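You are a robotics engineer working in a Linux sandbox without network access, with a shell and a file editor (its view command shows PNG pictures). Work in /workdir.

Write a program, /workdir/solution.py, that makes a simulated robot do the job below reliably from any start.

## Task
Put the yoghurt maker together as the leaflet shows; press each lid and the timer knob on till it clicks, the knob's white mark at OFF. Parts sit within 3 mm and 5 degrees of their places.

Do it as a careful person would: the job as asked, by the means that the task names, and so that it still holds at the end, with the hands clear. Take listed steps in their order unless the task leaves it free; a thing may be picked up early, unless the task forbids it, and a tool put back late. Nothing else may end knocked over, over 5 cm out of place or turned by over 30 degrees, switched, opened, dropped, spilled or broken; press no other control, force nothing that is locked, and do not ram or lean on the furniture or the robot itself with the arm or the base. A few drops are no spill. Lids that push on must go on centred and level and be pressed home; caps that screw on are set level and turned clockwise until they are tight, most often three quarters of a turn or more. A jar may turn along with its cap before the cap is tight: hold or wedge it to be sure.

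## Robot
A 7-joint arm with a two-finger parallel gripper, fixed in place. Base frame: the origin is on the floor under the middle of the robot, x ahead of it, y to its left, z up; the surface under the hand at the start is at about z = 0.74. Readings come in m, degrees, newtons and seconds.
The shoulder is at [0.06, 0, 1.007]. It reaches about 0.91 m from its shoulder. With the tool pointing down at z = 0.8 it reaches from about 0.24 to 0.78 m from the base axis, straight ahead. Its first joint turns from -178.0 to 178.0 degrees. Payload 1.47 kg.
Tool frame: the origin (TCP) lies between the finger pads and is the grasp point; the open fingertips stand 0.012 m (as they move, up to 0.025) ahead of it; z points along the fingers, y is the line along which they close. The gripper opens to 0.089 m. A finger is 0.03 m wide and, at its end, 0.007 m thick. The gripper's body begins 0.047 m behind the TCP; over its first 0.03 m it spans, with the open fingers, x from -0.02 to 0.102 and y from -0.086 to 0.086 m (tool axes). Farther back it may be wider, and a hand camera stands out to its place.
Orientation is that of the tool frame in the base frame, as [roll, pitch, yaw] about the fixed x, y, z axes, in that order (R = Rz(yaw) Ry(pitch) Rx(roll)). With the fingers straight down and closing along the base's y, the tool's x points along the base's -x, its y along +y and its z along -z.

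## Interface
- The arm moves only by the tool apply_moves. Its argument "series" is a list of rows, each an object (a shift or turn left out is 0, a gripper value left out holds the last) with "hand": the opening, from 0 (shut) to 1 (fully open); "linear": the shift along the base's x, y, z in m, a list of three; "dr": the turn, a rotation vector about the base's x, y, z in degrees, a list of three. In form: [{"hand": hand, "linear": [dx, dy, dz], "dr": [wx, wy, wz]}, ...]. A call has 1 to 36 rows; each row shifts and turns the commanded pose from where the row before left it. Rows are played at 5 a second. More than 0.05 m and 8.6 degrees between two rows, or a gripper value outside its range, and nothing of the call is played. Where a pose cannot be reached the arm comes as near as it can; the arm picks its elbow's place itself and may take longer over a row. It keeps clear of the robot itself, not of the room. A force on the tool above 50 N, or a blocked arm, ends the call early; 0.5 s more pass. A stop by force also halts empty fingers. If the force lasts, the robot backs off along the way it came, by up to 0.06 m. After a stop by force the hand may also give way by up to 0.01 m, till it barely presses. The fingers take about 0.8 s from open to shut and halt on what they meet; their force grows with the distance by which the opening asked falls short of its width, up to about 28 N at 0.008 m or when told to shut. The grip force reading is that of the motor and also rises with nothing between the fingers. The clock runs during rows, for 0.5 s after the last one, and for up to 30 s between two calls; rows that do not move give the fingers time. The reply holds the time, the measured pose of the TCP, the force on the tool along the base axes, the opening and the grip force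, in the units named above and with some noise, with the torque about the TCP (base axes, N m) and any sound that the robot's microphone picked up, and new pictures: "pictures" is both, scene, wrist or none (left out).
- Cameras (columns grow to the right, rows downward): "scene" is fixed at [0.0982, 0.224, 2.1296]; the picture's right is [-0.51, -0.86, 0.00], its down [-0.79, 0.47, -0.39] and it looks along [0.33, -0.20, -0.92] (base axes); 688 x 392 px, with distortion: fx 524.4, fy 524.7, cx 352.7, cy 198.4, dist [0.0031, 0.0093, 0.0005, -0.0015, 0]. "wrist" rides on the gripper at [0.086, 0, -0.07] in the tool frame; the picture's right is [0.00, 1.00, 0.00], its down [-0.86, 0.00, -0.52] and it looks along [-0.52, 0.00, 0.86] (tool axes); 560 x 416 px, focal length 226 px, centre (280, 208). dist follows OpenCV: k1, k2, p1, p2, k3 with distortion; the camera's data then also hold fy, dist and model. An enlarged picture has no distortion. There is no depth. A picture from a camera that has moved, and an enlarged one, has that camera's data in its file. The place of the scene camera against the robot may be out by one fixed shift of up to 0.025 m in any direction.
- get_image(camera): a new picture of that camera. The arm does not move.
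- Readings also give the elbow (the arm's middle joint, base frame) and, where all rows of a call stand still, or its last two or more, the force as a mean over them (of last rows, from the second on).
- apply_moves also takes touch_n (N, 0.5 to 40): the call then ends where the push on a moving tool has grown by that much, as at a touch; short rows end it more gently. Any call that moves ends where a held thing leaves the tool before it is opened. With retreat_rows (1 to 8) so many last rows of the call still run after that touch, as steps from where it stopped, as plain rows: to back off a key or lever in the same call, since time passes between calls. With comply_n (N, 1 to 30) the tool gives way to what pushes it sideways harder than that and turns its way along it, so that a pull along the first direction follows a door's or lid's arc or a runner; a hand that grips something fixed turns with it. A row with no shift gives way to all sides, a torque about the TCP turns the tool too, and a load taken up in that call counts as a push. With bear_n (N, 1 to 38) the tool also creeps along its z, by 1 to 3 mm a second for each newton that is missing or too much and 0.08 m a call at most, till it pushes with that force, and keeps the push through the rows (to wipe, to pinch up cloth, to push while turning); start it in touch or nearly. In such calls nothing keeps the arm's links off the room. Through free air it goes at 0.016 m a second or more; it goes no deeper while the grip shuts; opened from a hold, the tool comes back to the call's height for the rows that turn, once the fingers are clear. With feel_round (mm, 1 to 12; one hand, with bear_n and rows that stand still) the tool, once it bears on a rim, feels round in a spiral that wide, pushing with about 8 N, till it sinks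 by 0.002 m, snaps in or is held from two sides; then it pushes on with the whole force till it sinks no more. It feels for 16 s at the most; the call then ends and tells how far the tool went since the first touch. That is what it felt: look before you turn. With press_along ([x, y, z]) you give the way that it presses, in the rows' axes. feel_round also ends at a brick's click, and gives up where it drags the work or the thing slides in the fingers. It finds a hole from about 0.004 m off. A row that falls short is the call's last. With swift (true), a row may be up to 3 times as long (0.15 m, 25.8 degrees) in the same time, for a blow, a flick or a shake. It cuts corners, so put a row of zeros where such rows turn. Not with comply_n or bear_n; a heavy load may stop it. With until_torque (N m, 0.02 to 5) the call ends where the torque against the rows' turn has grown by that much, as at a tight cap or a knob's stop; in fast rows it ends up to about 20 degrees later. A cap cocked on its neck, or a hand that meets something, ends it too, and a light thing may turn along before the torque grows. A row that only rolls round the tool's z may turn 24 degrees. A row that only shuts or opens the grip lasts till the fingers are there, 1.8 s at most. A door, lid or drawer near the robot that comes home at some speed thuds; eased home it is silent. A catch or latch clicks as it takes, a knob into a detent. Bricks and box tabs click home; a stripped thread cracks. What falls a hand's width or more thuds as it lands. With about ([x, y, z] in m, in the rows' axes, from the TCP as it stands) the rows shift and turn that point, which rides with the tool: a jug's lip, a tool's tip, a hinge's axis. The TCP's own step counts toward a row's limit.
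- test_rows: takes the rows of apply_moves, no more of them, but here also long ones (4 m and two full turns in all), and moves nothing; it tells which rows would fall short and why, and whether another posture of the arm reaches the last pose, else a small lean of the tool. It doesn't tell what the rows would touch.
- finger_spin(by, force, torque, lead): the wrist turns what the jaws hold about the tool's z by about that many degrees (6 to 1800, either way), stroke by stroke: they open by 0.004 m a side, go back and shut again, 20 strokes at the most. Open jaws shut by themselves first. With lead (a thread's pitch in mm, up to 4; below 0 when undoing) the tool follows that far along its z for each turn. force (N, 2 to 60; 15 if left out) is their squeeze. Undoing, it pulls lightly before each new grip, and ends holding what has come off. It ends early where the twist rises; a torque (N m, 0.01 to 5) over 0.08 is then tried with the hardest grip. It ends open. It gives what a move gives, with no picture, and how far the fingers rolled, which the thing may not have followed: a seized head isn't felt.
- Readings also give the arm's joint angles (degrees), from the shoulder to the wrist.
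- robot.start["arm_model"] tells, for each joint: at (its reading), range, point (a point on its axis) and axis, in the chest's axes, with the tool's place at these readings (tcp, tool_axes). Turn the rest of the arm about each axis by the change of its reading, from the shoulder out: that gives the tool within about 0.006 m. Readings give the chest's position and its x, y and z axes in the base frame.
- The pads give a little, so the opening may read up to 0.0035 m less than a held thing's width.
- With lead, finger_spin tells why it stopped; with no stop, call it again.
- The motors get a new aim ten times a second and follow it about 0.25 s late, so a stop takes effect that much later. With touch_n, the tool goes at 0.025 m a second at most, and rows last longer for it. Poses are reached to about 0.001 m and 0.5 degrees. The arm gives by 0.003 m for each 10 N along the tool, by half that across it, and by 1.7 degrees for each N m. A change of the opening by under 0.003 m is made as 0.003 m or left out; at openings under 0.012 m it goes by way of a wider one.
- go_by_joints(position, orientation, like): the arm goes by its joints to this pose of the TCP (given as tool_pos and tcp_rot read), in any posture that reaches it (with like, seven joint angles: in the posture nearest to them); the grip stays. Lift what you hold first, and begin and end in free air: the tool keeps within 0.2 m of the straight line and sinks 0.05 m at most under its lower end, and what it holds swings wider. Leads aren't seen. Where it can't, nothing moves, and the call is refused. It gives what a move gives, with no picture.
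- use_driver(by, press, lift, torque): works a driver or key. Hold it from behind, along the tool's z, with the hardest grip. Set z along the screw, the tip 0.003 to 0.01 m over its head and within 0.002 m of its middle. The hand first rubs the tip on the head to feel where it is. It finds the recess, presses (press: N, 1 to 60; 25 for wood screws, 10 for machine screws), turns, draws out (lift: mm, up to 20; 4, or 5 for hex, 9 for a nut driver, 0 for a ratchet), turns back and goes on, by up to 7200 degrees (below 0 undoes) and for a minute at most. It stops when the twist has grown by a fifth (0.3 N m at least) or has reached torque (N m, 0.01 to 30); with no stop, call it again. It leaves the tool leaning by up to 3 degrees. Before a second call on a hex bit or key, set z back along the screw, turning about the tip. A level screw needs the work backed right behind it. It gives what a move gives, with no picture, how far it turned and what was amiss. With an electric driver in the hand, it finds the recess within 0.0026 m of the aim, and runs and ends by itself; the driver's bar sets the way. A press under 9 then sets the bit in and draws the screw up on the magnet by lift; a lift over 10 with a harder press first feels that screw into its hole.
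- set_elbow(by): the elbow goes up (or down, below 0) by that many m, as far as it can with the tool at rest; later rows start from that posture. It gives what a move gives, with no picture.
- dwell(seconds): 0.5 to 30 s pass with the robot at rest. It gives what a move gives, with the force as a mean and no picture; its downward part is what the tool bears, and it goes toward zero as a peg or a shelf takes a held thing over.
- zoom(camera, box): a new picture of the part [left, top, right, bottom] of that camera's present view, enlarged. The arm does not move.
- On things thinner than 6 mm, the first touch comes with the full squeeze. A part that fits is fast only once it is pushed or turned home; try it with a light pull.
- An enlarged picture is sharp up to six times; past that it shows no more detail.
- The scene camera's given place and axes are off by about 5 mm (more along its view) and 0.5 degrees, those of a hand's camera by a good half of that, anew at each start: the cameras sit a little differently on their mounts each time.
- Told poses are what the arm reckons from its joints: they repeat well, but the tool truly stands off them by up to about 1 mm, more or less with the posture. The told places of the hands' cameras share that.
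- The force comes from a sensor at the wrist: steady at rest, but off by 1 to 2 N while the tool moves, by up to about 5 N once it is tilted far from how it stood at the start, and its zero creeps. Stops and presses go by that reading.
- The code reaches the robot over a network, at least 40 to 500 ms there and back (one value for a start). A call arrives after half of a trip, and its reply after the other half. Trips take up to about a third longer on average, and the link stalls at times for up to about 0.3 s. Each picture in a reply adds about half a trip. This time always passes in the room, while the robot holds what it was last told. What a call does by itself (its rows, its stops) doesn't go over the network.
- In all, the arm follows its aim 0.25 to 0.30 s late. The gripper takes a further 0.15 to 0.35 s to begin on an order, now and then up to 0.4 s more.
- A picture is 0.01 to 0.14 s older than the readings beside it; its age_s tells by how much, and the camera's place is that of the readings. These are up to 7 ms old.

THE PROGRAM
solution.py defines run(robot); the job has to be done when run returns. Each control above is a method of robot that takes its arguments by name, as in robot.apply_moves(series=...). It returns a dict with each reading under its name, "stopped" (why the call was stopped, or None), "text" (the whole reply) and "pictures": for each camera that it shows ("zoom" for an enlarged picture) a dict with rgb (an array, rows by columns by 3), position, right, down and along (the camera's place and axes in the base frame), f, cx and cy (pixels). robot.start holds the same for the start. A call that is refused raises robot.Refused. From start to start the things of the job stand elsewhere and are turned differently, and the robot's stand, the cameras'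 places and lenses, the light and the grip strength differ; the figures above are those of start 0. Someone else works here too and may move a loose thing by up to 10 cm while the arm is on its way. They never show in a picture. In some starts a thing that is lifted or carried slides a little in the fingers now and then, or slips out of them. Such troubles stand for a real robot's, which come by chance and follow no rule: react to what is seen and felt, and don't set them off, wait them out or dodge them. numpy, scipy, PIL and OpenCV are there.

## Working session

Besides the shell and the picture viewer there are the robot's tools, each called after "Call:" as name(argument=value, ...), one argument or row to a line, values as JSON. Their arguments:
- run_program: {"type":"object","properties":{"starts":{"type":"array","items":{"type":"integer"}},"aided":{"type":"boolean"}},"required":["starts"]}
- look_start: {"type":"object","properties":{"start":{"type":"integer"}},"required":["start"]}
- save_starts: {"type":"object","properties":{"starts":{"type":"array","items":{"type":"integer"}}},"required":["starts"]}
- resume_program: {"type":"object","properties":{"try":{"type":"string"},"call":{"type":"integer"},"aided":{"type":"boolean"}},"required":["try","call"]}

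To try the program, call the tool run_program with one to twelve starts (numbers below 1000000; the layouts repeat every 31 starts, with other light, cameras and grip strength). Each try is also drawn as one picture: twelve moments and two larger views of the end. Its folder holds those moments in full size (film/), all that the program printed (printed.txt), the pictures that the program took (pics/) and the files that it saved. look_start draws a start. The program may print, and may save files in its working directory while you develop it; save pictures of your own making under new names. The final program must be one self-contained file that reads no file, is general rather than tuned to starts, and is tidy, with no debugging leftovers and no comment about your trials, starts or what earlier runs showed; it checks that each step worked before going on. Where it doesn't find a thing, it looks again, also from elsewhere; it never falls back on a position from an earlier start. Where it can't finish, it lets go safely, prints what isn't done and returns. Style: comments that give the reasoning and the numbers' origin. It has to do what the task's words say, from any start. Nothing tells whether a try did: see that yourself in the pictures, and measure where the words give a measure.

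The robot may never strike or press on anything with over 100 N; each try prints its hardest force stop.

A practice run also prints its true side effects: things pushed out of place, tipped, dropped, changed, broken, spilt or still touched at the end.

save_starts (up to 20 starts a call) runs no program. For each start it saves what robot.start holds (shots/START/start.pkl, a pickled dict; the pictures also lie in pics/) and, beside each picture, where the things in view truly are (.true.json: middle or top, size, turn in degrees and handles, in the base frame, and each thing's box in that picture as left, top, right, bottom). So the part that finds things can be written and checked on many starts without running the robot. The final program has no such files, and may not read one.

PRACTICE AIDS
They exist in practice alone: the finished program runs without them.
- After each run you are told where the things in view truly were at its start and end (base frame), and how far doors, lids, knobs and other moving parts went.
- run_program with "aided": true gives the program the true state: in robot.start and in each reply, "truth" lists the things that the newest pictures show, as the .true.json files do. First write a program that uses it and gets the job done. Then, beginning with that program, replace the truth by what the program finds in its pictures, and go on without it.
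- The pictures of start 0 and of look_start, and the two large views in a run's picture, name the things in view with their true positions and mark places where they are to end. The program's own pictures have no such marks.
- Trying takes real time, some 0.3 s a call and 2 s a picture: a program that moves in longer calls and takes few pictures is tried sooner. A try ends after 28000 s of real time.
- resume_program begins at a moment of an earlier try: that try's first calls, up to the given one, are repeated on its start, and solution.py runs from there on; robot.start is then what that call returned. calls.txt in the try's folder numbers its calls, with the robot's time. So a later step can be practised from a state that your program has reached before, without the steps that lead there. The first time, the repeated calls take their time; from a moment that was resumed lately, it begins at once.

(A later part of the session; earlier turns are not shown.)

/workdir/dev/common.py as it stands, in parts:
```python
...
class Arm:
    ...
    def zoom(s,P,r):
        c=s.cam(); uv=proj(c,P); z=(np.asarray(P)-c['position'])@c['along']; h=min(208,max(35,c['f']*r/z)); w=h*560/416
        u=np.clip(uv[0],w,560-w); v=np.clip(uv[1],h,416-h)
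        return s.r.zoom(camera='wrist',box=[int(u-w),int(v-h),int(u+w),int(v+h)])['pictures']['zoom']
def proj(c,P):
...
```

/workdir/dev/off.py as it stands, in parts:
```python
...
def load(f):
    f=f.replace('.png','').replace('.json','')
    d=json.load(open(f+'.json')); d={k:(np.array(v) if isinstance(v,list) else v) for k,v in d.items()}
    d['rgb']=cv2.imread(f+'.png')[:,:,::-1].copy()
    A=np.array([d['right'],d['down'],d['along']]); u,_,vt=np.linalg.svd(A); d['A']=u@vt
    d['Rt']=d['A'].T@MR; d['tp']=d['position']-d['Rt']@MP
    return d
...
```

View /workdir/v/a.png

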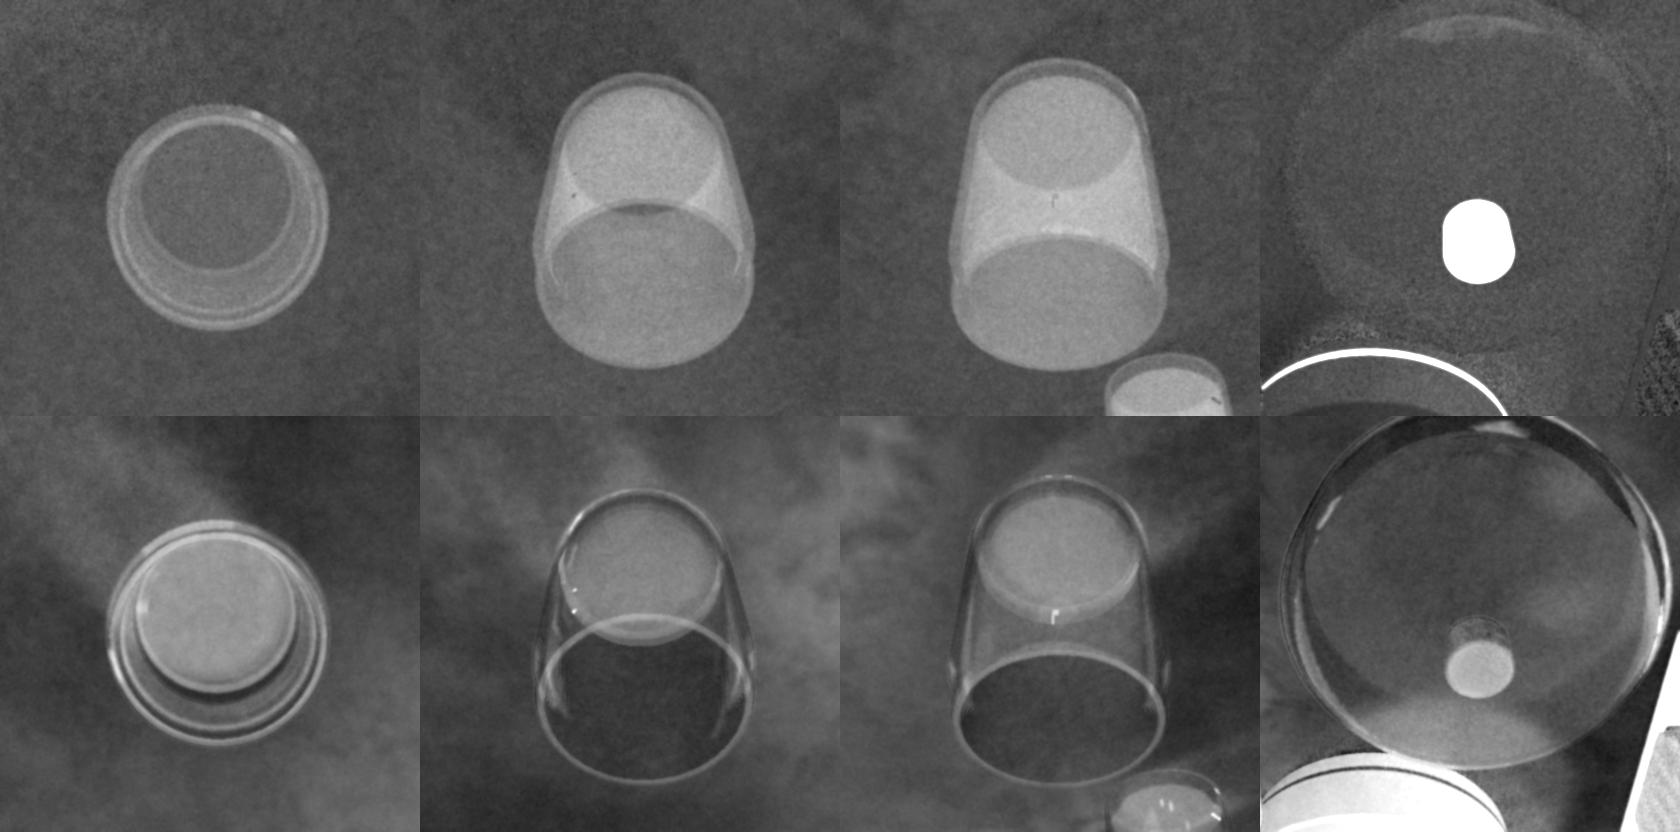

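```bash
cd /workdir; mkdir -p src; cat > src/a_head.py <<'EOF'
"""Puts the yoghurt maker together in the leaflet's order.

The leaflet's steps: 1 base, 2 rack (one hole facing the timer), 3 five jars,
4 five lids, 5 dome, 6 timer knob (mark at OFF).

The hand camera does all the measuring. It is first calibrated on the base.
Parts are found by colour and then located by fitting their outlines, both on
the table and again in the fingers just before they are set in.

Lengths are in metres and angles in degrees. A pose is a 4 x 4 matrix; that of
a part has its origin in the middle of the part's foot and z up its axis.
"""
from dataclasses import dataclass
from functools import cached_property

import cv2
import numpy as np
from scipy import ndimage
from scipy.spatial.transform import Rotation

MM = 0.001
UP = np.array([0.0, 0.0, 1.0])

# ------------------------------------------------------------------ the kit
# All sizes of the kit are measured on the parts, in calibrated close pictures.

TABLE_GUESS = 0.74      # the task's "about"; the calibration measures it

# The base's x axis points from the bowl's middle to the timer's spindle.
RIM_RADIUS, RIM_EDGE = 109.2 * MM, 64.6 * MM
BOWL_FLOOR = 20 * MM
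DOME_LEDGE = 56 * MM
DIAL_HEIGHT = 36 * MM
SPINDLE = np.array([135, 0, 48]) * MM       # its top
# Print on the dial: middle of the ink (x, y) and half its extent, in mm.
DIAL_WORDS = np.array([
    [134.8, -23.6, 2.5, 7.5],       # OFF
    [158.3, -0.1, 2.2, 12.0],       # HOURS
    [143.1, 21.9, 3.0, 5.0],        # 12
    [127.4, 22.0, 3.0, 5.0],        # 10
    [115.2, 11.4, 3.0, 2.0],        # 8
    [112.2, -4.15, 3.0, 2.0],       # 6
]) * MM
OFF_BEARING = -90.0     # of the word OFF, seen from the spindle, in the base's axes

# The rack's x axis points at one of its five holes.
RACK_RADIUS, RACK_TOP = 96.85 * MM, 21.2 * MM
HOLE_CIRCLE, HOLE_RADIUS = 63 * MM, 27.7 * MM
JARS = 5


@dataclass(frozen=True)
class Kind:
    """One kind of loose part."""
    name: str
    count: int
    outline: tuple      # (radius, height) in mm of the round body that is fitted
    solid: tuple        # (radius, top) in mm of the cylinders that the hand must miss
    width: float        # across the place where it is gripped
    tips: float         # height of the fingertips over its foot in that grip


RACK = Kind("rack", 1, (), ((97, 22), (9, 80)), 16 * MM, 48 * MM)
JAR = Kind("jar", JARS, ((24, 0), (26.2, 1), (27, 3), (27, 54), (24.5, 70)),
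           ((27, 70),), 54 * MM, 38 * MM)
LID = Kind("lid", JARS, ((29.5, 0), (29.5, 12.5), (28, 14)),
           ((29.5, 14),), 59 * MM, 3.5 * MM)
DOME = Kind("dome", 1, ((15.5, 74), (15.5, 95), (14.6, 97.1), (12.5, 98)),
            ((103.5, 62), (95, 75), (15.5, 98)), 31 * MM, 79 * MM)
KNOB = Kind("knob", 1, ((14.2, 0), (13.6, 16.5), (13, 18), (11.6, 18.5)),
            ((14.2, 19),), 28 * MM, 4.5 * MM)
KINDS = (RACK, JAR, LID, DOME, KNOB)

# ------------------------------------------------------------------ the robot

SHOULDER = np.array([0.06, 0.0])
FULL_GAP = 88.8 * MM
# The hand camera's nominal place and its right, down and along axes (tool frame).
CAMERA_PLACE = np.array([0.0864, 0.0, -0.0695])
CAMERA_AXES = np.array([[0, 1, 0], [-0.856, 0, -0.517], [-0.517, 0, 0.856]])
CAMERA_AXES = CAMERA_AXES / np.linalg.norm(CAMERA_AXES, axis=1, keepdims=True)


class Trouble(Exception):
    """A step did not work; it may be tried again."""


# ------------------------------------------------------------------ geometry

def wrap(angle, period=360.0):
    return (angle + period / 2) % period - period / 2


def turn(vector):
    return Rotation.from_rotvec(vector, degrees=True).as_matrix()


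def turn_between(new, old):
    return Rotation.from_matrix(new[:3, :3] @ old[:3, :3].T).as_rotvec(degrees=True)


def make_pose(place, axes=None):
    pose = np.eye(4)
    pose[:3, 3] = place
    if axes is not None:
        pose[:3, :3] = axes
    return pose


def upright(place, yaw=0.0):
    return make_pose(place, turn(UP * yaw))


def shifted(pose, shift):
    return make_pose(pose[:3, 3] + shift, pose[:3, :3])


def carry(pose, points):
    """Points given in a pose's own frame, in the frame around it."""
    return np.asarray(points) @ pose[:3, :3].T + pose[:3, 3]


def heading(vector):
    return np.degrees(np.arctan2(vector[1], vector[0]))


def yaw_of(pose):
    return heading(pose[:, 0])


def lean_of(pose):
    return np.degrees(np.arccos(min(1.0, abs(pose[2, 2]))))


def apart(a, b):
    """Horizontal distance between two poses."""
    return np.linalg.norm(a[:2, 3] - b[:2, 3])


def bearing(place):
    """Direction of a place as seen from the shoulder."""
    return heading(place[:2] - SHOULDER)


def hand_axes(yaw, tilt=0.0):
    """Fingers down, the camera on the side `yaw`; they lean to that side by `tilt`."""
    return turn(UP * yaw) @ turn([0, -tilt, 0]) @ np.diag([1.0, -1.0, -1.0])


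def circle(count):
    angles = np.arange(count) * 2 * np.pi / count
    return np.stack([np.cos(angles), np.sin(angles), np.zeros(count)], 1)


def least_squares(residuals, start, spread, scale, rounds=5):
    """Gauss-Newton with Cauchy weights of that scale and a prior of that spread."""
    start, spread = np.asarray(start, float), np.asarray(spread, float)
    x, unit = start.copy(), np.eye(len(start))
    for _ in range(rounds):
        r = residuals(x)
        slope = np.stack([residuals(x + e * spread * 1e-3) - r for e in unit], 1) * 1e3
        weight = 1 / (scale ** 2 + r ** 2)
        x -= spread * np.linalg.solve(slope.T @ (slope * weight[:, None]) + unit,
                                      slope.T @ (weight * r) + (x - start) / spread)
    return x


# ------------------------------------------------------------------ the hand's shape

def fingertip(gap):
    """How far the fingertips stand ahead of the TCP.

    They swing on 55 mm links; the curve agrees with touches on the table at
    four openings (12.6 mm when open, 25 mm when nearly shut).
    """
    sideways = (35.5 * MM - (FULL_GAP - gap) / 2) / (55 * MM)
    return -29.6 * MM + 55 * MM * np.sqrt(1 - sideways ** 2)


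def finger_boxes(gap):
    """Boxes (low corner, high corner) round both fingers and their links."""
    tip, half = fingertip(gap) / MM, gap / 2 / MM
    left = [((-15, half, tip - 17), (15, half + 7, tip)),
            ((-15, half, tip - 36), (15, half + 14, tip - 17)),
            ((-19, half, tip - 50), (19, half + 23, tip - 36)),
            ((-20, half / 2, -100), (20, half + 42, tip - 50))]
    return np.array(left + [np.array(box) * [1, -1, 1] for box in left]) * MM


# Camera, gripper body and wrist, generously; the task gives the camera's side.
BODY_BOXES = np.array([((20, -50, -125), (102, 50, -52)),
                       ((-40, -55, -160), (40, 55, -72)),
                       ((-48, -48, -300), (48, 48, -160)),
                       ((-125, -75, -300), (0, 75, -195))]) * MM


def box_points(box, spacing):
    """A lattice over a box's faces."""
    lines = [np.linspace(a, b, int(abs(b - a) / spacing) + 2) for a, b in zip(*box)]
    points = np.stack(np.meshgrid(*lines), -1).reshape(-1, 3)
    return points[((points == box[0]) | (points == box[1])).any(1)]


EOF
cat > src/b_vision.py <<'EOF'
# ------------------------------------------------------------------ pictures

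class Picture:
    """A picture of the hand camera, with the camera's corrected place."""

    def __init__(self, data, mount, gap, table_colour=None):
        self.rgb = data["rgb"].astype(np.float32)
        self.size = np.array(self.rgb.shape[1::-1])
        self.focal, self.centre = data["f"], np.array([data["cx"], data["cy"]])
        told = Rotation.from_matrix([data["right"], data["down"], data["along"]]).as_matrix()
        axes = told.T @ CAMERA_AXES
        self.tool = make_pose(data["position"] - axes @ CAMERA_PLACE, axes)
        self.gap = gap
        self.remount(mount)

        # Ratios of colours don't change with shade, and against the blue table
        # they don't change with the colour cast either. White lies at warm
        # +0.145 and tint 0, the glass at tint +0.02 to +0.07, the green parts at
        # tint +0.6, the lids at warm +0.8.
        self.smooth = cv2.GaussianBlur(self.rgb, (0, 0), 1.0)
        red, green, blue = np.moveaxis(np.log(self.smooth + 4), -1, 0)
        colour = np.stack([(red - blue) / 2, green - (red + blue) / 2])
        self.light = (red + green + blue) / 3
        self.table_colour = self._table_colour(colour) if table_colour is None else table_colour
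        self.warm, self.tint = colour - self.table_colour[:, None, None]

    def _table_colour(self, colour):
        """The table is the bluest thing that fills much of a wide view."""
        lit = colour[:, self.light > np.median(self.light) - 0.5]
        return np.median(lit[:, lit[0] < np.percentile(lit[0], 10) + 0.05], axis=1)

    def remount(self, mount):
        """`mount`: the camera's shift and turn off its nominal place (tool axes)."""
        self.eye = carry(self.tool, CAMERA_PLACE + mount[:3])
        self.axes = CAMERA_AXES @ (self.tool[:3, :3] @ turn(mount[3:])).T

    def project(self, points):
        seen = (points - self.eye) @ self.axes.T
        return self.centre + self.focal * seen[..., :2] / np.maximum(seen[..., 2:], 1e-3)

    def pixel_size(self, point):
        return (point - self.eye) @ self.axes[2] / self.focal

    def sample(self, image, pixels, outside=0.0):
        at = (pixels - 0.5).astype(np.float32)      # pixel centres lie at +0.5
        flat = at.reshape(len(at), -1, 2)
        values = cv2.remap(image.astype(np.float32), flat[..., 0], flat[..., 1],
                           cv2.INTER_LINEAR, borderValue=outside)
        return values.reshape(at.shape[:-1])

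    @cached_property
    def clear(self):
        """Where the view is not blocked by the hand itself."""
        mask = np.ones(self.rgb.shape[:2], np.uint8)
        for box in finger_boxes(self.gap):
            corners = self.project(carry(self.tool, box_points(box, 1.0)))
            cv2.fillConvexPoly(mask, cv2.convexHull(np.int32(corners.clip(-1e4, 1e4))), 0)
        # The camera's own bracket cuts the view off from 35 degrees below its axis on.
        mask[max(0, int(self.centre[1] + 0.7 * self.focal)):] = 0
        mask[:2], mask[-2:], mask[:, :2], mask[:, -2:] = 0, 0, 0, 0
        return mask

    @cached_property
    def masks(self):
        """Which pixels have the colour of the table and of each part."""
        plain = np.abs(self.tint) < 0.12
        blue = plain & (self.warm < 0.08) & (self.clear > 0)
        light = self.light - np.median(self.light[blue] if blue.any() else self.light)
        dark = light < -0.7
        green = (self.tint > 0.3) & (self.warm < 0.4)
        return {"table": blue & ~dark,
                "white": plain & (self.warm > 0.09) & (light > -0.5),
                "rack": green, "dome": green,
                "lid": (self.warm > 0.45) & (self.tint > 0.15),
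                "knob": plain & dark & (self.warm > 0.07),
                "jar": np.where(plain & ~dark, self.tint / 0.04, 0).clip(-1, 1)}

    def contrast(self, name):
        """An image that is higher on this part than beside it.

        It is linear in the pixel values where it can be, so that an edge lies
        halfway down the step, and scaled so that a plain edge is a step of 1.
        """
        red, green, blue = np.moveaxis(self.smooth, -1, 0)
        if name == "jar":
            return self.tint / 0.02
        if name == "lid":
            return ((red + green) / 2 - blue) / 40
        if name == "knob":
            return -(red + green + blue) / 100
        if name == "base":
            return (red - blue * np.exp(2 * self.table_colour[0])) / 20
        return (green - (red + blue) / 2) / 20


# ------------------------------------------------------------------ finding parts

CELL = 3 * MM
GRID = np.stack(np.meshgrid(np.arange(0.15, 1.05, CELL), np.arange(-0.8, 0.8, CELL),
                            indexing="ij"), -1)     # all that the arm can reach


class TopView:
    """Several pictures laid over each other as seen from straight above."""

    def __init__(self, pictures, table):
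        self.pictures, self.table = pictures, table

    def layer(self, name, height):
        """A colour's share of each cell at that height, and where any picture sees."""
        points = np.dstack([GRID, np.full(GRID.shape[:2], self.table + height)])
        total, seen = np.zeros((2,) + GRID.shape[:2], np.float32)
        for picture in self.pictures:
            pixels = picture.project(points)
            # Steep views smear tall things least, so they count most.
            rays = points - picture.eye
            weight = (rays[..., 2] ** 2 / (rays ** 2).sum(-1)) ** 3
            weight *= picture.sample(cv2.erode(picture.clear, np.ones((15, 15))), pixels)
            total += weight * picture.sample(picture.masks[name], pixels)
            seen += weight
        return total / np.maximum(seen, 1e-6), (seen > 1e-3).astype(np.float32)

    @staticmethod
    def mean(layer, inner, outer):
        """A layer's mean over a ring round each cell; 0 where under half is seen."""
        reach = int(outer / CELL) + 1
        distance = np.hypot(*np.mgrid[-reach:reach + 1, -reach:reach + 1]) * CELL
        ring = ((distance >= inner) & (distance <= outer)).astype(np.float32)
        total, seen = (cv2.filter2D(image, -1, ring / ring.sum(), borderType=cv2.BORDER_CONSTANT)
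                       for image in layer)
        return np.where(seen > 0.5, total / np.maximum(seen, 0.5), 0)

    def peaks(self, score, least, spacing, count):
        places = []
        score = cv2.GaussianBlur(score.astype(np.float32), (0, 0), 1.0)
        while len(places) < count and score.max() > least:
            near = np.linalg.norm(GRID - GRID.reshape(-1, 2)[score.argmax()], axis=-1) < spacing
            top = near & (score > 0.9 * score.max())
            places.append(np.append(GRID[top].mean(0), self.table))
            score[near] = 0
        return places

    def find_base(self):
        """A white ring with table round it; the timer sticks out on one side."""
        white = self.layer("white", RIM_EDGE)
        table = self.layer("table", RIM_EDGE)
        score = (self.mean(white, 0.095, 0.108) * self.mean(table, 0.114, 0.13)
                 * (1 - self.mean(table, 0, 0.095)))
        for place in self.peaks(score, 0.3, 0.2, 1):
            white, table = self.layer("white", DIAL_HEIGHT), self.layer("table", DIAL_HEIGHT)
            # Only the timer has table on both its sides; the leaflet is wider.
            pod, free = self.mean(white, 0, 0.026), self.mean(table, 0, 0.012)
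            yaws = np.arange(0.0, 360, 1)
            probes = np.array([[0.138, 0, 0], [0.145, 0.052, 0], [0.145, -0.052, 0]])
            cells = np.stack([carry(upright(place, yaw), probes)[:, :2] for yaw in yaws])
            cells = ((cells - GRID[0, 0]) / CELL).T
            fit = [ndimage.map_coordinates(image, cells[:, k], order=1)
                   for k, image in enumerate((pod, free, free))]
            fit = fit[0] * (fit[1] + fit[2])
            if fit.max() > 0.5:
                return upright(place, heading(circle(360)[fit > 0.9 * fit.max()].sum(0)))
        return None

    def find(self, kind, base):
        """Rough poses of the parts of one kind that are loose on the table.

        Each is a patch of its colour and size. Table must show round it, which
        rules out the leaflet's drawings and whatever lies on other tables.
        """
        # (height of the patch, its radius, the ring of table round it), in mm
        height, radius, inner, outer = np.array(
            {"rack": (21, 95, 103, 120), "jar": (35, 24, 42, 56), "lid": (12, 27, 36, 48),
             "dome": (88, 14, 28, 50), "knob": (12, 12, 22, 36)}[kind.name]) * MM
        own = self.layer(kind.name, height)
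        score = self.mean(own, 0, radius) - self.mean(own, inner, outer).clip(0)
        score *= self.mean(self.layer("table", height), inner, outer) > 0.5
        score *= np.linalg.norm(GRID - base[:2, 3], axis=-1) > RIM_RADIUS + radius / 2
        places = self.peaks(score, 0.3, 1.7 * radius, kind.count)
        return [upright(p, self._rack_yaw(own[0], p) if kind is RACK else 0) for p in places]

    @staticmethod
    def _rack_yaw(green, place):
        """The holes are the five dips in the green along their circle."""
        cells = (place[:2] + HOLE_CIRCLE * circle(120)[:, :2] - GRID[0, 0]) / CELL
        wave = np.fft.fft(-ndimage.map_coordinates(green, cells.T, order=1))[JARS]
        return -np.degrees(np.angle(wave)) / JARS

    def find_leaflet(self, base):
        """The two ends of the leaflet's foot: the long straight edge of white near the base."""
        white, _ = self.layer("white", 0.0)
        local = carry(np.linalg.inv(base), np.dstack([GRID, GRID[..., 0]]))
        distance = np.linalg.norm(local[..., :2], axis=-1)
        behind = (white > 0.5) & (distance > 0.14) & (distance < 0.32) & (local[..., 0] < 0)
        labels, count = ndimage.label(ndimage.binary_opening(
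            ndimage.binary_closing(behind, iterations=2), iterations=2))
        if not count:
            return None
        points = GRID[labels == 1 + np.bincount(labels[labels > 0] - 1).argmax()]
        hull = cv2.approxPolyDP(cv2.convexHull(np.float32(points)), 0.01, True)[:, 0]
        edges = [np.array(e) for e in zip(hull, np.roll(hull, 1, 0)) if np.linalg.norm(e[0] - e[1]) > 0.15]
        return min(edges, key=lambda e: np.linalg.norm(e.mean(0) - base[:2, 3]), default=None)


# ------------------------------------------------------------------ fitting outlines

def silhouette(picture, pose, profile, count=160):
    """Points (in the part's frame) along a round body's outline, and its normals in the picture."""
    points = np.concatenate([circle(96) * r + UP * z for r, z in profile]) * MM
    pixels = picture.project(carry(pose, points))
    hull = cv2.convexHull(np.float32(pixels), returnPoints=False).ravel()
    points, pixels = points[np.append(hull, hull[0])], pixels[np.append(hull, hull[0])]
    sides = np.diff(pixels, axis=0)
    lengths = np.linalg.norm(sides, axis=1)
    marks = np.append(0, np.cumsum(lengths))
    along = (np.arange(count) + 0.5) * marks[-1] / count
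    side = np.searchsorted(marks, along) - 1
    share = ((along - marks[side]) / lengths[side])[:, None]
    normals = sides[side][:, ::-1] * [1, -1] / lengths[side, None]
    normals *= np.sign(((pixels[side] - pixels.mean(0)) * normals).sum(1))[:, None]
    return points[side] * (1 - share) + points[side + 1] * share, normals


def brink(picture, pose, middle, radius, count):
    """The stretch of a circular edge whose wall is hidden, so that the top ends sharply.

    A negative radius stands for a hole.
    """
    outward = circle(count)
    points = middle + radius * outward
    world = carry(pose, points)
    pixels = picture.project(world)
    along = picture.project(carry(pose, points + np.cross(UP, outward) * 1e-4)) - pixels
    normals = along[:, ::-1] * [1, -1] / np.linalg.norm(along, axis=1, keepdims=True)
    ahead = picture.project(carry(pose, points + outward * 1e-4)) - pixels
    normals *= np.sign((ahead * normals).sum(1))[:, None]
    hidden = ((picture.eye - world) * (outward @ pose[:3, :3].T)).sum(1) < 0
    return points[hidden], normals[hidden]


def hole_middles(rack):
    return carry(rack, HOLE_CIRCLE * circle(JARS))


def outline(picture, kind, pose):
    """The edges of a part (None: the base) that this picture can show."""
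    if kind is None:
        pieces = [brink(picture, pose, UP * RIM_EDGE, RIM_RADIUS, 160)]
    elif kind is RACK:
        pieces = [brink(picture, pose, UP * RACK_TOP, RACK_RADIUS, 120)]
        pieces += [brink(picture, pose, middle + UP * RACK_TOP, -HOLE_RADIUS, 48)
                   for middle in hole_middles(np.eye(4))]
    else:
        pieces = [silhouette(picture, pose, kind.outline)]
    points, normals = (np.concatenate(column) for column in zip(*pieces))
    pixels = picture.project(carry(pose, points))
    free = np.ones(len(points), bool)
    for step in (-4, 4):
        free &= picture.sample(picture.clear, pixels + step * normals) > 0.99
    return points[free], normals[free]


def drop_across(picture, image, pixels, normals):
    """How far the image falls over 3 px outward."""
    return (picture.sample(image, pixels - 1.5 * normals, np.nan)
            - picture.sample(image, pixels + 1.5 * normals, np.nan))


def best_shift(picture, image, pixels, normals, reach):
    """The shift of a whole outline that lays most of it on edges, faint or strong."""
    best = np.zeros(2)
    for span in (reach, reach / 8):
        steps = np.linspace(-span, span, 25)
        shifts = best + np.stack(np.meshgrid(steps, steps), -1).reshape(-1, 2)
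        blurred = cv2.GaussianBlur(image, (0, 0), max(0.5, span / 16))
        drop = drop_across(picture, blurred, pixels + shifts[:, None], normals * max(1, span / 16))
        best = shifts[np.tanh(2 * np.nan_to_num(drop)).sum(1).argmax()]
    return best


def trace(picture, image, pixels, normals, span):
    """The steepest fall along each normal: where it is, and whether it is a real edge."""
    steps = np.arange(-span, span + 0.25, 0.5)
    across = normals[:, None]
    drop = np.nan_to_num(drop_across(picture, image, pixels[:, None] + across * steps[:, None], across))
    drop = ndimage.gaussian_filter1d(drop, 1.0, axis=1, mode="nearest")
    peak, rows = drop.argmax(1), np.arange(len(drop))
    inner = peak.clip(1, len(steps) - 2)
    before, top, after = (drop[rows, inner + k] for k in (-1, 0, 1))
    nudge = ((after - before) / (2 * (2 * top - before - after) + 1e-9)).clip(-1, 1)
    return pixels + normals * (steps[inner] + 0.5 * nudge)[:, None], (top > 0.25) & (peak == inner)


def fit_outline(picture, kind, guess, spread, axes=None, reach=8 * MM):
    """Moves a part's model onto its edges in the picture.

    `spread`: how far it may shift (m) along, and turn about, each of `axes`.
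    Returns the pose and the share of the outline that lies on an edge.
    """
    axes = np.eye(3) if axes is None else axes
    image = picture.contrast(kind.name if kind else "base")
    pivot = carry(guess, UP * (kind.tips if kind else 0))

    def moved(x):
        swing = turn(axes @ x[3:])
        return make_pose(pivot + axes @ x[:3] + swing @ (guess[:3, 3] - pivot),
                         swing @ guess[:3, :3])

    pose, support = guess, 0.0
    for stage, span in enumerate((5, 4, 2.5, 2.5)):
        points, normals = outline(picture, kind, pose)
        if len(points) < 20:
            return guess, 0.0
        pixels = picture.project(carry(pose, points))
        if stage == 0:
            pixels += best_shift(picture, image, pixels, normals, reach / picture.pixel_size(pivot))
        edge, real = trace(picture, image, pixels, normals, span)

        def misses(x):
            return ((picture.project(carry(moved(x), points)) - edge) * normals).sum(1)[real]

        x = least_squares(misses, np.zeros(6), np.maximum(spread, 1e-6), 1.5 if stage == 0 else 0.8, 8)
        pose, support = moved(x), np.sum(np.abs(misses(x)) < 1.5) / len(points)
    return pose, support


def read_dial(picture, base, reach):
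    """Finds the dial's words: their numbers in DIAL_WORDS and their places in the picture."""
    step = 0.2 * MM
    line = np.arange(-0.04 - reach, 0.04 + reach, step)
    x, y = np.meshgrid(SPINDLE[0] + line, line, indexing="ij")
    pixels = picture.project(carry(base, np.dstack([x, y, np.full_like(x, DIAL_HEIGHT)])))
    grey = picture.sample(picture.rgb[..., 1], pixels)
    clear = picture.sample(picture.clear, pixels)
    # Ink is what is darker than its surroundings and under 3 mm thick.
    paper = cv2.morphologyEx(cv2.GaussianBlur(grey, (0, 0), 1), cv2.MORPH_CLOSE, np.ones((15, 15)))
    ink = (1 - grey / np.maximum(paper, 1) - 0.1).clip(0) * clear

    def window(word, margin):
        return (np.abs(x - word[0]) < word[2] + margin) & (np.abs(y - word[1]) < word[3] + margin)

    pattern = sum(2.0 * window(word, 0) - window(word, 2 * MM) for word in DIAL_WORDS)
    border = int(reach / step)
    match = cv2.matchTemplate(np.float32(ink), np.float32(pattern[border:-border, border:-border]), cv2.TM_CCORR)
    offset = (np.array(np.unravel_index(match.argmax(), match.shape)) - border) * step
    numbers, places = [], []
    for number, word in enumerate(DIAL_WORDS):
        word = word + np.append(offset, [0, 0])
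        for _ in range(3):
            inside = window(word, 1.2 * MM)
            weight = ink * inside + 1e-9
            word[:2] = np.average(x, weights=weight), np.average(y, weights=weight)
        # A word counts if it is wholly in view, with bare white dial round it.
        frame = window(word, 2 * MM) & ~inside
        if (inside.any() and clear[inside].min() > 0.99 and ink[inside].mean() > 0.025
                and ink[frame].mean() < 0.15 * ink[inside].mean()
                and np.abs(word[:2] - DIAL_WORDS[number, :2] - offset).max() < 2 * MM):
            numbers.append(number)
            places.append(picture.project(carry(base, [word[0], word[1], DIAL_HEIGHT])))
    return numbers, np.reshape(places, (-1, 2))


def fit_base(pictures, base, mount, mount_spread, reach=10 * MM):
    """Fits the base's rim and dial in all pictures, and the camera's mount along with them.

    Returns the base's pose, the mount, the share of the rim on edges and the
    number of words that agree.
    """
    start = np.concatenate([base[:3, 3], [yaw_of(base)], mount])
    spread = np.concatenate([[0.01, 0.01, 0.005, 3], np.maximum(mount_spread, 1e-7)])
    words = np.column_stack([DIAL_WORDS[:, :2], np.full(len(DIAL_WORDS), DIAL_HEIGHT)])
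    x = start
    for stage, span in enumerate((6, 4, 2.5)):
        base, seen, total = upright(x[:3], x[3]), [], 0
        for picture in pictures:
            picture.remount(x[4:])
            image = picture.contrast("base")
            points, normals = outline(picture, None, base)
            pixels, real = picture.project(carry(base, points)), np.zeros(len(points), bool)
            if len(points) >= 20:
                if stage == 0:
                    pixels += best_shift(picture, image, pixels, normals,
                                         reach / picture.pixel_size(base[:3, 3]))
                pixels, real = trace(picture, image, pixels, normals, span)
            total += len(points)
            numbers, places = read_dial(picture, base, reach if stage < 2 else 3 * MM)
            seen.append((picture, points[real], normals[real], pixels[real], words[numbers], places))

        def misses(x):
            pose, rim, dial = upright(x[:3], x[3]), [], []
            for picture, points, normals, edge, inked, places in seen:
                picture.remount(x[4:])
                rim.append(((picture.project(carry(pose, points)) - edge) * normals).sum(1))
                dial.append(picture.project(carry(pose, inked)) - places)
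            return np.concatenate(rim), np.concatenate(dial)

        def residuals(x):
            rim, dial = misses(x)       # a word is as telling as five edge points
            return np.concatenate([rim] + [dial.ravel()] * 5)

        x = least_squares(residuals, start, spread, (3, 1.5, 0.8)[stage], 8)
    rim, dial = misses(x)
    return (upright(x[:3], x[3]), x[4:], np.sum(np.abs(rim) < 1.5) / max(total, 1),
            int(np.sum(np.linalg.norm(dial, axis=1) < 2.5)))


def read_mark(picture, knob):
    """The knob's pose, turned so that its x axis runs out along the white mark."""
    line = np.arange(-15, 15, 0.1) * MM
    x, y = np.meshgrid(line, line, indexing="ij")
    pixels = picture.project(carry(knob, np.dstack([x, y, np.full_like(x, 19 * MM)])))
    grey = picture.sample(picture.smooth.min(-1), pixels)
    top = (np.hypot(x, y) < 11.5 * MM) & (picture.sample(picture.clear, pixels) > 0.99)
    if not top.any() or grey[top].max() < 1.8 * np.median(grey[top]):
        return None
    labels, _ = ndimage.label(top & (grey > (grey[top].max() + np.median(grey[top])) / 2))
    mark = labels == labels[top][grey[top].argmax()]
    points = np.stack([x[mark], y[mark]], 1)
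    _, sizes, directions = np.linalg.svd(points - points.mean(0), full_matrices=False)
    if len(points) < 500 or sizes[0] < 2 * sizes[1]:    # the mark is a bar, 2.4 x 11 mm
        return None
    direction = directions[0] * np.sign(directions[0] @ points.mean(0))
    return knob @ upright(np.zeros(3), heading(direction))


EOF
cat > dev/lib.py <<'EOF'
import json,glob,pickle,time,sys
for f in ('a_head','b_vision'): exec(compile(open(f'/workdir/src/{f}.py').read(),f,'exec'))
np.set_printoptions(precision=2,suppress=True,linewidth=200)
def raw(f):
    f=f.replace('.png','').replace('.json','')
    d=json.load(open(f+'.json')); d={k:(np.array(v) if isinstance(v,list) else v) for k,v in d.items()}
    d['rgb']=cv2.imread(f+'.png')[:,:,::-1].copy(); return d
NAME={'rack':'rack','jar':'jar','lid':'lid','cover':'dome','knob':'knob','base':'base','leaflet':'leaflet'}
def truth(T):
    out={}
    for t in T:
        n=NAME.get(t['name'].split()[-1]); c=np.array(t['centre'],float); c[2]=t['foot_top_z'][0]
        if n=='base': a=np.radians(t['yaw']-90); c[:2]-=0.0272*np.array([np.cos(a),np.sin(a)])
        out.setdefault(n,[]).append(upright(c,t['yaw']-90))
    return out
def overlay(pic,kind,pose):
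    im=pic.rgb.astype(np.uint8).copy(); pts,_=outline(pic,kind,pose)
    for p in pic.project(carry(pose,pts)): cv2.circle(im,(int(p[0]),int(p[1])),1,(255,0,0),-1)
    return im
EOF
cat > dev/t_find.py <<'EOF'
exec(open('dev/lib.py').read())
for s in range(16):
    d=pickle.load(open(f'shots/{s}/start.pkl','rb')); T=truth(json.load(open(f'shots/{s}/pics/000_wrist.true.json'))['things'])
    t0=time.time(); p=Picture(d['pictures']['wrist'],np.zeros(6),0.0888); tv=TopView([p],0.74); b=tv.find_base()
    out=f'{s} base '+('none' if b is None else f"{apart(b,T['base'][0])*1000:.0f} {wrap(yaw_of(b)-yaw_of(T['base'][0])):.1f}")
    b=T['base'][0] if 'base' in T else upright([0.63,0,0.74])
    for k in KINDS:
        f=tv.find(k,b); tt=T.get(k.name,[])
        out+=f' | {k.name} {len(f)}/{len(tt)} '+' '.join(f'{min([apart(a,c) for c in tt]+[9])*1000:.0f}' for a in f)
        if k is RACK and f and tt: out+=f' yaw {wrap(yaw_of(f[0])-yaw_of(tt[0]),72):.1f}'
    l=tv.find_leaflet(b)
    print(out,None if l is None else l.ravel(),f'{time.time()-t0:.1f}s')
EOF
python3 dev/t_find.py
```

```text
0 base 8 1.0 | rack 1/1 9 yaw 0.3 | jar 5/5 4 22 25 6 6 | lid 4/5 5 3 14 24 | dome 1/1 6 | knob 1/1 3 [ 0.84 -0.19  0.83  0.04] 0.5s
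1 base 29 1.5 | rack 1/1 26 yaw 0.4 | jar 5/5 24 27 3 29 28 | lid 4/5 8 5 3 4 | dome 1/1 7 | knob 1/1 709 [0.78 0.02 0.84 0.18] 0.5s
2 base 6 -0.0 | rack 1/1 20 yaw 1.2 | jar 5/5 8 36 20 3 40 | lid 4/5 4 3 2 2 | dome 1/1 564 | knob 1/1 4 [ 0.71 -0.1   0.73  0.13] 0.5s
3 base 10 0.5 | rack 1/1 16 yaw 0.4 | jar 5/5 18 6 20 7 26 | lid 5/5 2 4 2 9 3 | dome 1/1 388 | knob 1/1 5 [ 0.83 -0.17  0.82  0.21] 0.5s
4 base 2 0.0 | rack 1/1 6 yaw 5.2 | jar 5/5 17 26 4 36 49 | lid 4/5 8 6 6 8 | dome 1/1 448 | knob 1/1 5 [ 0.84 -0.1   0.83  0.25] 0.5s
5 base 9 3.5 | rack 1/1 8 yaw -0.6 | jar 5/5 19 13 3 3 31 | lid 0/5  | dome 1/1 589 | knob 1/1 2 [0.77 0.06 0.63 0.17] 0.5s
6 base 76 104.0 | rack 0/1  | jar 2/5 31 35 | lid 5/5 2 2 1 2 2 | dome 1/1 3 | knob 1/1 329 None 0.5s
7 base 18 0.5 | rack 1/1 13 yaw 4.5 | jar 5/5 20 5 25 39 48 | lid 4/5 8 3 7 4 | dome 1/1 5 | knob 1/1 5 [0.74 0.11 0.86 0.23] 0.5s
8 base 14 0.0 | rack 1/1 9 yaw 1.2 | jar 5/5 10 4 35 32 38 | lid 5/5 8 9 18 19 27 | dome 1/1 14 | knob 1/1 4 [ 0.74 -0.17  0.73  0.02] 0.5s
9 base 42 6.0 | rack 1/1 11 yaw 0.5 | jar 3/5 2 31 62 | lid 4/5 3 3 2 3 | dome 1/1 2 | knob 1/1 717 None 0.5s
10 base 6 -0.5 | rack 1/1 9 yaw -2.9 | jar 5/5 2 15 7 38 38 | lid 5/5 5 7 4 7 8 | dome 1/1 456 | knob 1/1 643 [ 0.72 -0.04  0.69  0.21] 0.5s
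11 base 3 0.0 | rack 1/1 5 yaw 1.1 | jar 5/5 9 11 1 30 13 | lid 5/5 4 4 2 5 5 | dome 1/1 4 | knob 1/1 2 [ 0.84 -0.22  0.83  0.17] 0.5s
12 base 23 -1.0 | rack 1/1 11 yaw -2.0 | jar 5/5 9 13 29 865 5 | lid 3/5 4 4 11 | dome 1/1 5 | knob 1/1 4 [ 0.84 -0.2   0.75 -0.06] 0.5s
13 base 63 -151.5 | rack 1/1 12 yaw -1.7 | jar 5/5 18 5 8 447 26 | lid 1/5 14 | dome 1/1 529 | knob 1/1 504 None 0.5s
14 base 4 2.5 | rack 1/1 3 yaw -1.6 | jar 5/5 11 34 1 3 2 | lid 1/5 7 | dome 1/1 469 | knob 1/1 579 None 0.5s
15 base 105 -141.0 | rack 0/1  | jar 5/5 28 53 57 23 39 | lid 4/5 7 6 3 12 | dome 1/1 11 | knob 1/1 4 [0.75 0.04 0.74 0.21] 0.6s
```

```bash
cd /workdir; cat > src/c_arm.py <<'EOF'
# ------------------------------------------------------------------ the arm

MAX_TWIST = 160.0       # the last joint ends at 175 degrees


def twist_of(pose):
    """The hand's turn away from "camera outward", where the last joint reads 0."""
    return wrap(yaw_of(pose) - bearing(pose[:3, 3]))


class Arm:
    """The robot's controls, with absolute poses and the latest readings."""

    def __init__(self, robot):
        self.robot = robot
        self.opening = FULL_GAP
        self.clicks = 0
        self._note(robot.start)
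        # The reach, from the arm's own model: the shoulder, the two links at
        # full stretch, and the wrist's place behind and beside the TCP.
        model = robot.start["arm_model"]
        shoulder, elbow, wrist = np.array(model["point"])[[1, 3, 5]]
        self.shoulder = shoulder + robot.start["chest position"]
        self.stretch = np.linalg.norm(elbow - shoulder) + np.linalg.norm(wrist - elbow)
        lever = np.array(model["tool_axes"]) @ (np.array(model["tcp"]) - wrist)
        self.wrist_behind, self.wrist_beside = lever[2], np.hypot(lever[0], lever[1])

    def _note(self, reply):
        axes = Rotation.from_euler("xyz", reply["tcp_rot"], degrees=True).as_matrix()
        self.pose = make_pose(reply["tool_pos"], axes)
        self.gap = reply["finger_gap"]
        self.force = np.array(reply["wrist_force"])
        self.elbow = np.array(reply["elbow"])
        self.stopped = reply["stopped"]
        self.clicks += "click" in reply["text"].lower()

    def wrist(self, pose):
        behind = pose[:3, 3] - self.wrist_behind * pose[:3, 2]
        across = behind - self.shoulder
        across -= (across @ pose[:3, 2]) * pose[:3, 2]
        return behind - self.wrist_beside * across / np.linalg.norm(across)

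    def spare_reach(self, pose):
        """How far the arm is from its full stretch, where it stalls."""
        return self.stretch - np.linalg.norm(self.wrist(pose) - self.shoulder)

    def play(self, steps, **stops):
        """Plays (shift, turn) rows; tells whether they all ran."""
        rows = [{"hand": float(np.clip(self.opening / FULL_GAP, 0, 1)),
                 "linear": [float(v) for v in shift], "dr": [float(v) for v in swing]}
                for shift, swing in steps]
        for first in range(0, len(rows), 36):
            self._note(self.robot.apply_moves(series=rows[first:first + 36], **stops))
            if self.stopped:
                return False
        return True

    def rest(self, rows=2, **stops):
        return self.play([(np.zeros(3), np.zeros(3))] * rows, **stops)

    def grip(self, opening):
        self.opening = opening
        self.rest(1)

    def shift(self, shift, step=0.02, **stops):
        count = int(np.linalg.norm(shift) / step) + 1
        return self.play([(np.asarray(shift) / count, np.zeros(3))] * count, **stops)

    def go(self, goal, step=0.04):
        """A straight move; the hand turns the way round that its last joint allows."""
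        start = self.pose
        sweep = (bearing(goal[:3, 3]) + twist_of(goal)) - (bearing(start[:3, 3]) + twist_of(start))
        if abs(wrap(sweep)) < 15:
            sweep = wrap(sweep)
        way = goal[:3, 3] - start[:3, 3]
        tip_over = turn_between(turn(-UP * sweep) @ goal[:3, :3], start)
        count = int(max(np.linalg.norm(way) / step, np.hypot(sweep, np.linalg.norm(tip_over)) / 7)) + 1
        # Half steps at both ends ease what is carried into and out of the move.
        shares = np.array([0.5] + [1.0] * (count - 1) + [0.5]) / count if count > 1 else np.ones(1)
        axes = [turn(UP * sweep * s) @ turn(tip_over * s) for s in np.append(0, shares.cumsum())]
        ran = self.play([(way * s, turn_between(b, a)) for s, a, b in zip(shares, axes, axes[1:])])
        if not ran or np.linalg.norm(self.pose[:3, 3] - goal[:3, 3]) > 5 * MM:
            raise Trouble(f"a move ended early ({self.stopped or 'out of reach'})")

    def settle(self, goal):
        """Goes there and works off the millimetre that one move may leave."""
        self.go(goal, 0.02)
        for _ in range(2):
            if np.linalg.norm(self.pose[:3, 3] - goal[:3, 3]) < 0.4 * MM:
                break
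            self.go(goal)

    def rise(self, height, step=0.03):
        if self.pose[2, 3] < height - 2 * MM:
            self.shift(UP * (height - self.pose[2, 3]), step)

    def elbow_aside(self):
        """How far the elbow has drifted out of the arm's upright plane."""
        return abs(turn(-UP * bearing(self.pose[:3, 3]))[1] @ (self.elbow - self.shoulder))

    def unfold(self, goal):
        """Goes there by the joints, into the plain elbow-up posture."""
        angles = Rotation.from_matrix(goal[:3, :3]).as_euler("xyz", degrees=True)
        like = [bearing(goal[:3, 3]), 10, 0, 100, 0, 80, -twist_of(goal)]
        self._note(self.robot.go_by_joints(position=goal[:3, 3].tolist(), orientation=angles.tolist(),
                                           like=[float(v) for v in like]))

    def photo(self):
        reply = self.robot.get_image(camera="wrist")
        return reply["pictures"]["wrist"]

    def zoom(self, box):
        return self.robot.zoom(camera="wrist", box=[int(round(v)) for v in box])["pictures"]["zoom"]


EOF
cat > src/d_job.py <<'EOF'
# ------------------------------------------------------------------ the job

MOUNT_SPREAD = np.array([3 * MM] * 3 + [0.4] * 3)   # the task's figures for a hand camera
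# Where the survey looks from: (x, y, height over the table, twist, tilt).
SURVEYS = ([(0.47, -0.32, 0.38, 0, 22), (0.50, 0.0, 0.38, 0, 22), (0.47, 0.32, 0.38, 0, 22)],
           [(0.50, -0.42, 0.33, -70, 10), (0.40, -0.15, 0.36, 0, 12), (0.62, 0.0, 0.33, 0, 20),
            (0.40, 0.15, 0.36, 0, 12), (0.50, 0.42, 0.33, 70, 10)])


class Job:
    def __init__(self, robot):
        self.arm = Arm(robot)
        self.start_picture = robot.start["pictures"]["wrist"]
        self.mount = np.zeros(6)
        self.table = TABLE_GUESS
        self.table_colour = None
        self.base = None
        self.leaflet = None
        self.loose = {kind: [] for kind in KINDS}

    # -------------------------------------------------------------- looking

    def wide_view(self):
        return Picture(self.arm.photo(), self.mount, self.arm.gap, self.table_colour)

    def close_view(self, point, radius):
        """An enlarged picture round a point; the camera is sharp up to six times."""
        wide = self.start_picture
        size = np.array(wide["rgb"].shape[1::-1])
        seen = CAMERA_AXES @ (carry(np.linalg.inv(self.arm.pose), point) - CAMERA_PLACE - self.mount[:3])
        half = size / 2 * np.clip(wide["f"] * radius / seen[2] / (size[1] / 2), 1 / 6, 1)
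        middle = np.clip([wide["cx"], wide["cy"]] + wide["f"] * seen[:2] / seen[2], half, size - half)
        data = self.arm.zoom(np.concatenate([middle - half, middle + half]))
        return Picture(data, self.mount, self.arm.gap, self.table_colour)

    def viewpoint(self, point, distance, twist, tilt):
        """The tool's pose that has a point in the clear upper middle of the picture."""
        axes = hand_axes(bearing(point) + twist, tilt)
        ray = CAMERA_AXES[2] - 0.25 * CAMERA_AXES[1]
        return make_pose(point - axes @ (CAMERA_PLACE + ray * distance), axes)

    def survey_pictures(self, attempt):
        poses = [make_pose([x, y, self.table + height], hand_axes(bearing(np.array([x, y])) + twist, tilt))
                 for x, y, height, twist, tilt in SURVEYS[attempt % len(SURVEYS)]]
        if self.arm.pose[1, 3] > 0:
            poses.reverse()
        pictures = []
        for pose in poses:
            self.arm.go(pose)
            pictures.append(self.wide_view())
        return pictures

    def calibrate(self, pictures):
        """Finds the camera's mount, the base and the table's height in one fit.

        Turning the hand shows the mount's sideways error, tilting it the error
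        along the fingers, and the survey's wide steps its roll.
        """
        rim = carry(self.base, [0.025, 0, RIM_EDGE])
        for twist, tilt in ((125, -5), (55, 22), (-55, -5), (-125, 15)):
            self.arm.go(self.viewpoint(rim, 0.27, twist, tilt))
            pictures.append(self.close_view(rim, 0.15))
        base, mount, support, words = fit_base(pictures, self.base, self.mount, MOUNT_SPREAD)
        if support < 0.5 or words < 8:
            raise Trouble("the base's rim and dial did not fit their model")
        self.base, self.mount, self.table = base, mount, base[2, 3]
EOF
cat > dev/debug.py <<'EOF'

# ---- dev only
import pickle as _pk, time as _tm
np.set_printoptions(precision=2,suppress=True,linewidth=200)
_NAME={'rack':'rack','jar':'jar','lid':'lid','cover':'dome','knob':'knob','base':'base','leaflet':'leaflet'}
class Rec:
    def __init__(s,r):
        s.r=r; s.start=r.start; s.Refused=r.Refused; s.n=0; s.truth=r.start.get('truth'); s.f=open('rec.pkl','wb'); s.log=open('log.txt','w'); s._save('start',{},r.start)
    def _save(s,name,k,rep):
        rep=dict(rep)
        if rep.get('pictures'): rep['pictures']={c:dict(p,rgb=cv2.imencode('.png',p['rgb'])[1]) for c,p in rep['pictures'].items()}
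        _pk.dump((name,k,rep),s.f); s.f.flush()
    def __getattr__(s,name):
        f=getattr(s.r,name)
        def g(**k):
            s.n+=1; rep=f(**k); s._save(name,k,rep)
            if rep.get('truth'): s.truth=rep['truth']
            a={x:y for x,y in k.items() if x!='series'}
            if 'series' in k: a['n']=len(k['series']); a['d']=np.round(np.sum([r.get('linear',[0,0,0]) for r in k['series']],0)*1000,1).tolist(); a['h']=round(k['series'][-1].get('hand',-1)*88.8,1)
            extra=[l for l in rep['text'].split('\n') if not l.startswith(('t:','tool_pos','tcp_rot','wrist_force','moment','finger_gap','grip_force','joint','elbow','chest','truth'))]
            if name in('zoom','get_image'): s.log.write(f'{s.n} {name}\n')
            else: s.log.write(f"{s.n} {name[:5]} {a} t={rep.get('t')} p={rep.get('tool_pos')} F={rep.get('wrist_force')} gap={rep.get('finger_gap')} q={np.round(rep.get('joint angles',[0])).astype(int).tolist()} {' / '.join(extra)[:300]}\n")
            s.log.flush(); return rep
        return g
EOF
cat > dev/build.sh <<'EOF'
#!/bin/bash
cd /workdir; cat src/[a-e]_*.py > solution.py; for f in "$@"; do cat dev/$f.py >> solution.py; done; python3 -m py_compile solution.py; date
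EOF
chmod +x dev/build.sh
cat > dev/x_survey.py <<'EOF'
def run(robot):
    robot=Rec(robot); j=Job(robot); a=j.arm
    a.rise(1.08); a.unfold(make_pose([0.48,0,1.12],hand_axes(0)))
    pics=j.survey_pictures(0); j.table_colour=np.median([p.table_colour for p in pics],0); print([p.table_colour*100 for p in pics])
    j.base=TopView(pics,j.table).find_base(); print(j.base[:3,3]*1000,yaw_of(j.base))
    j.calibrate(pics); print(j.base[:3,3]*1000,yaw_of(j.base),j.mount[:3]*1000,j.mount[3:])
EOF
dev/build.sh debug x_survey
```

```text
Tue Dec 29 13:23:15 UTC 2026
```

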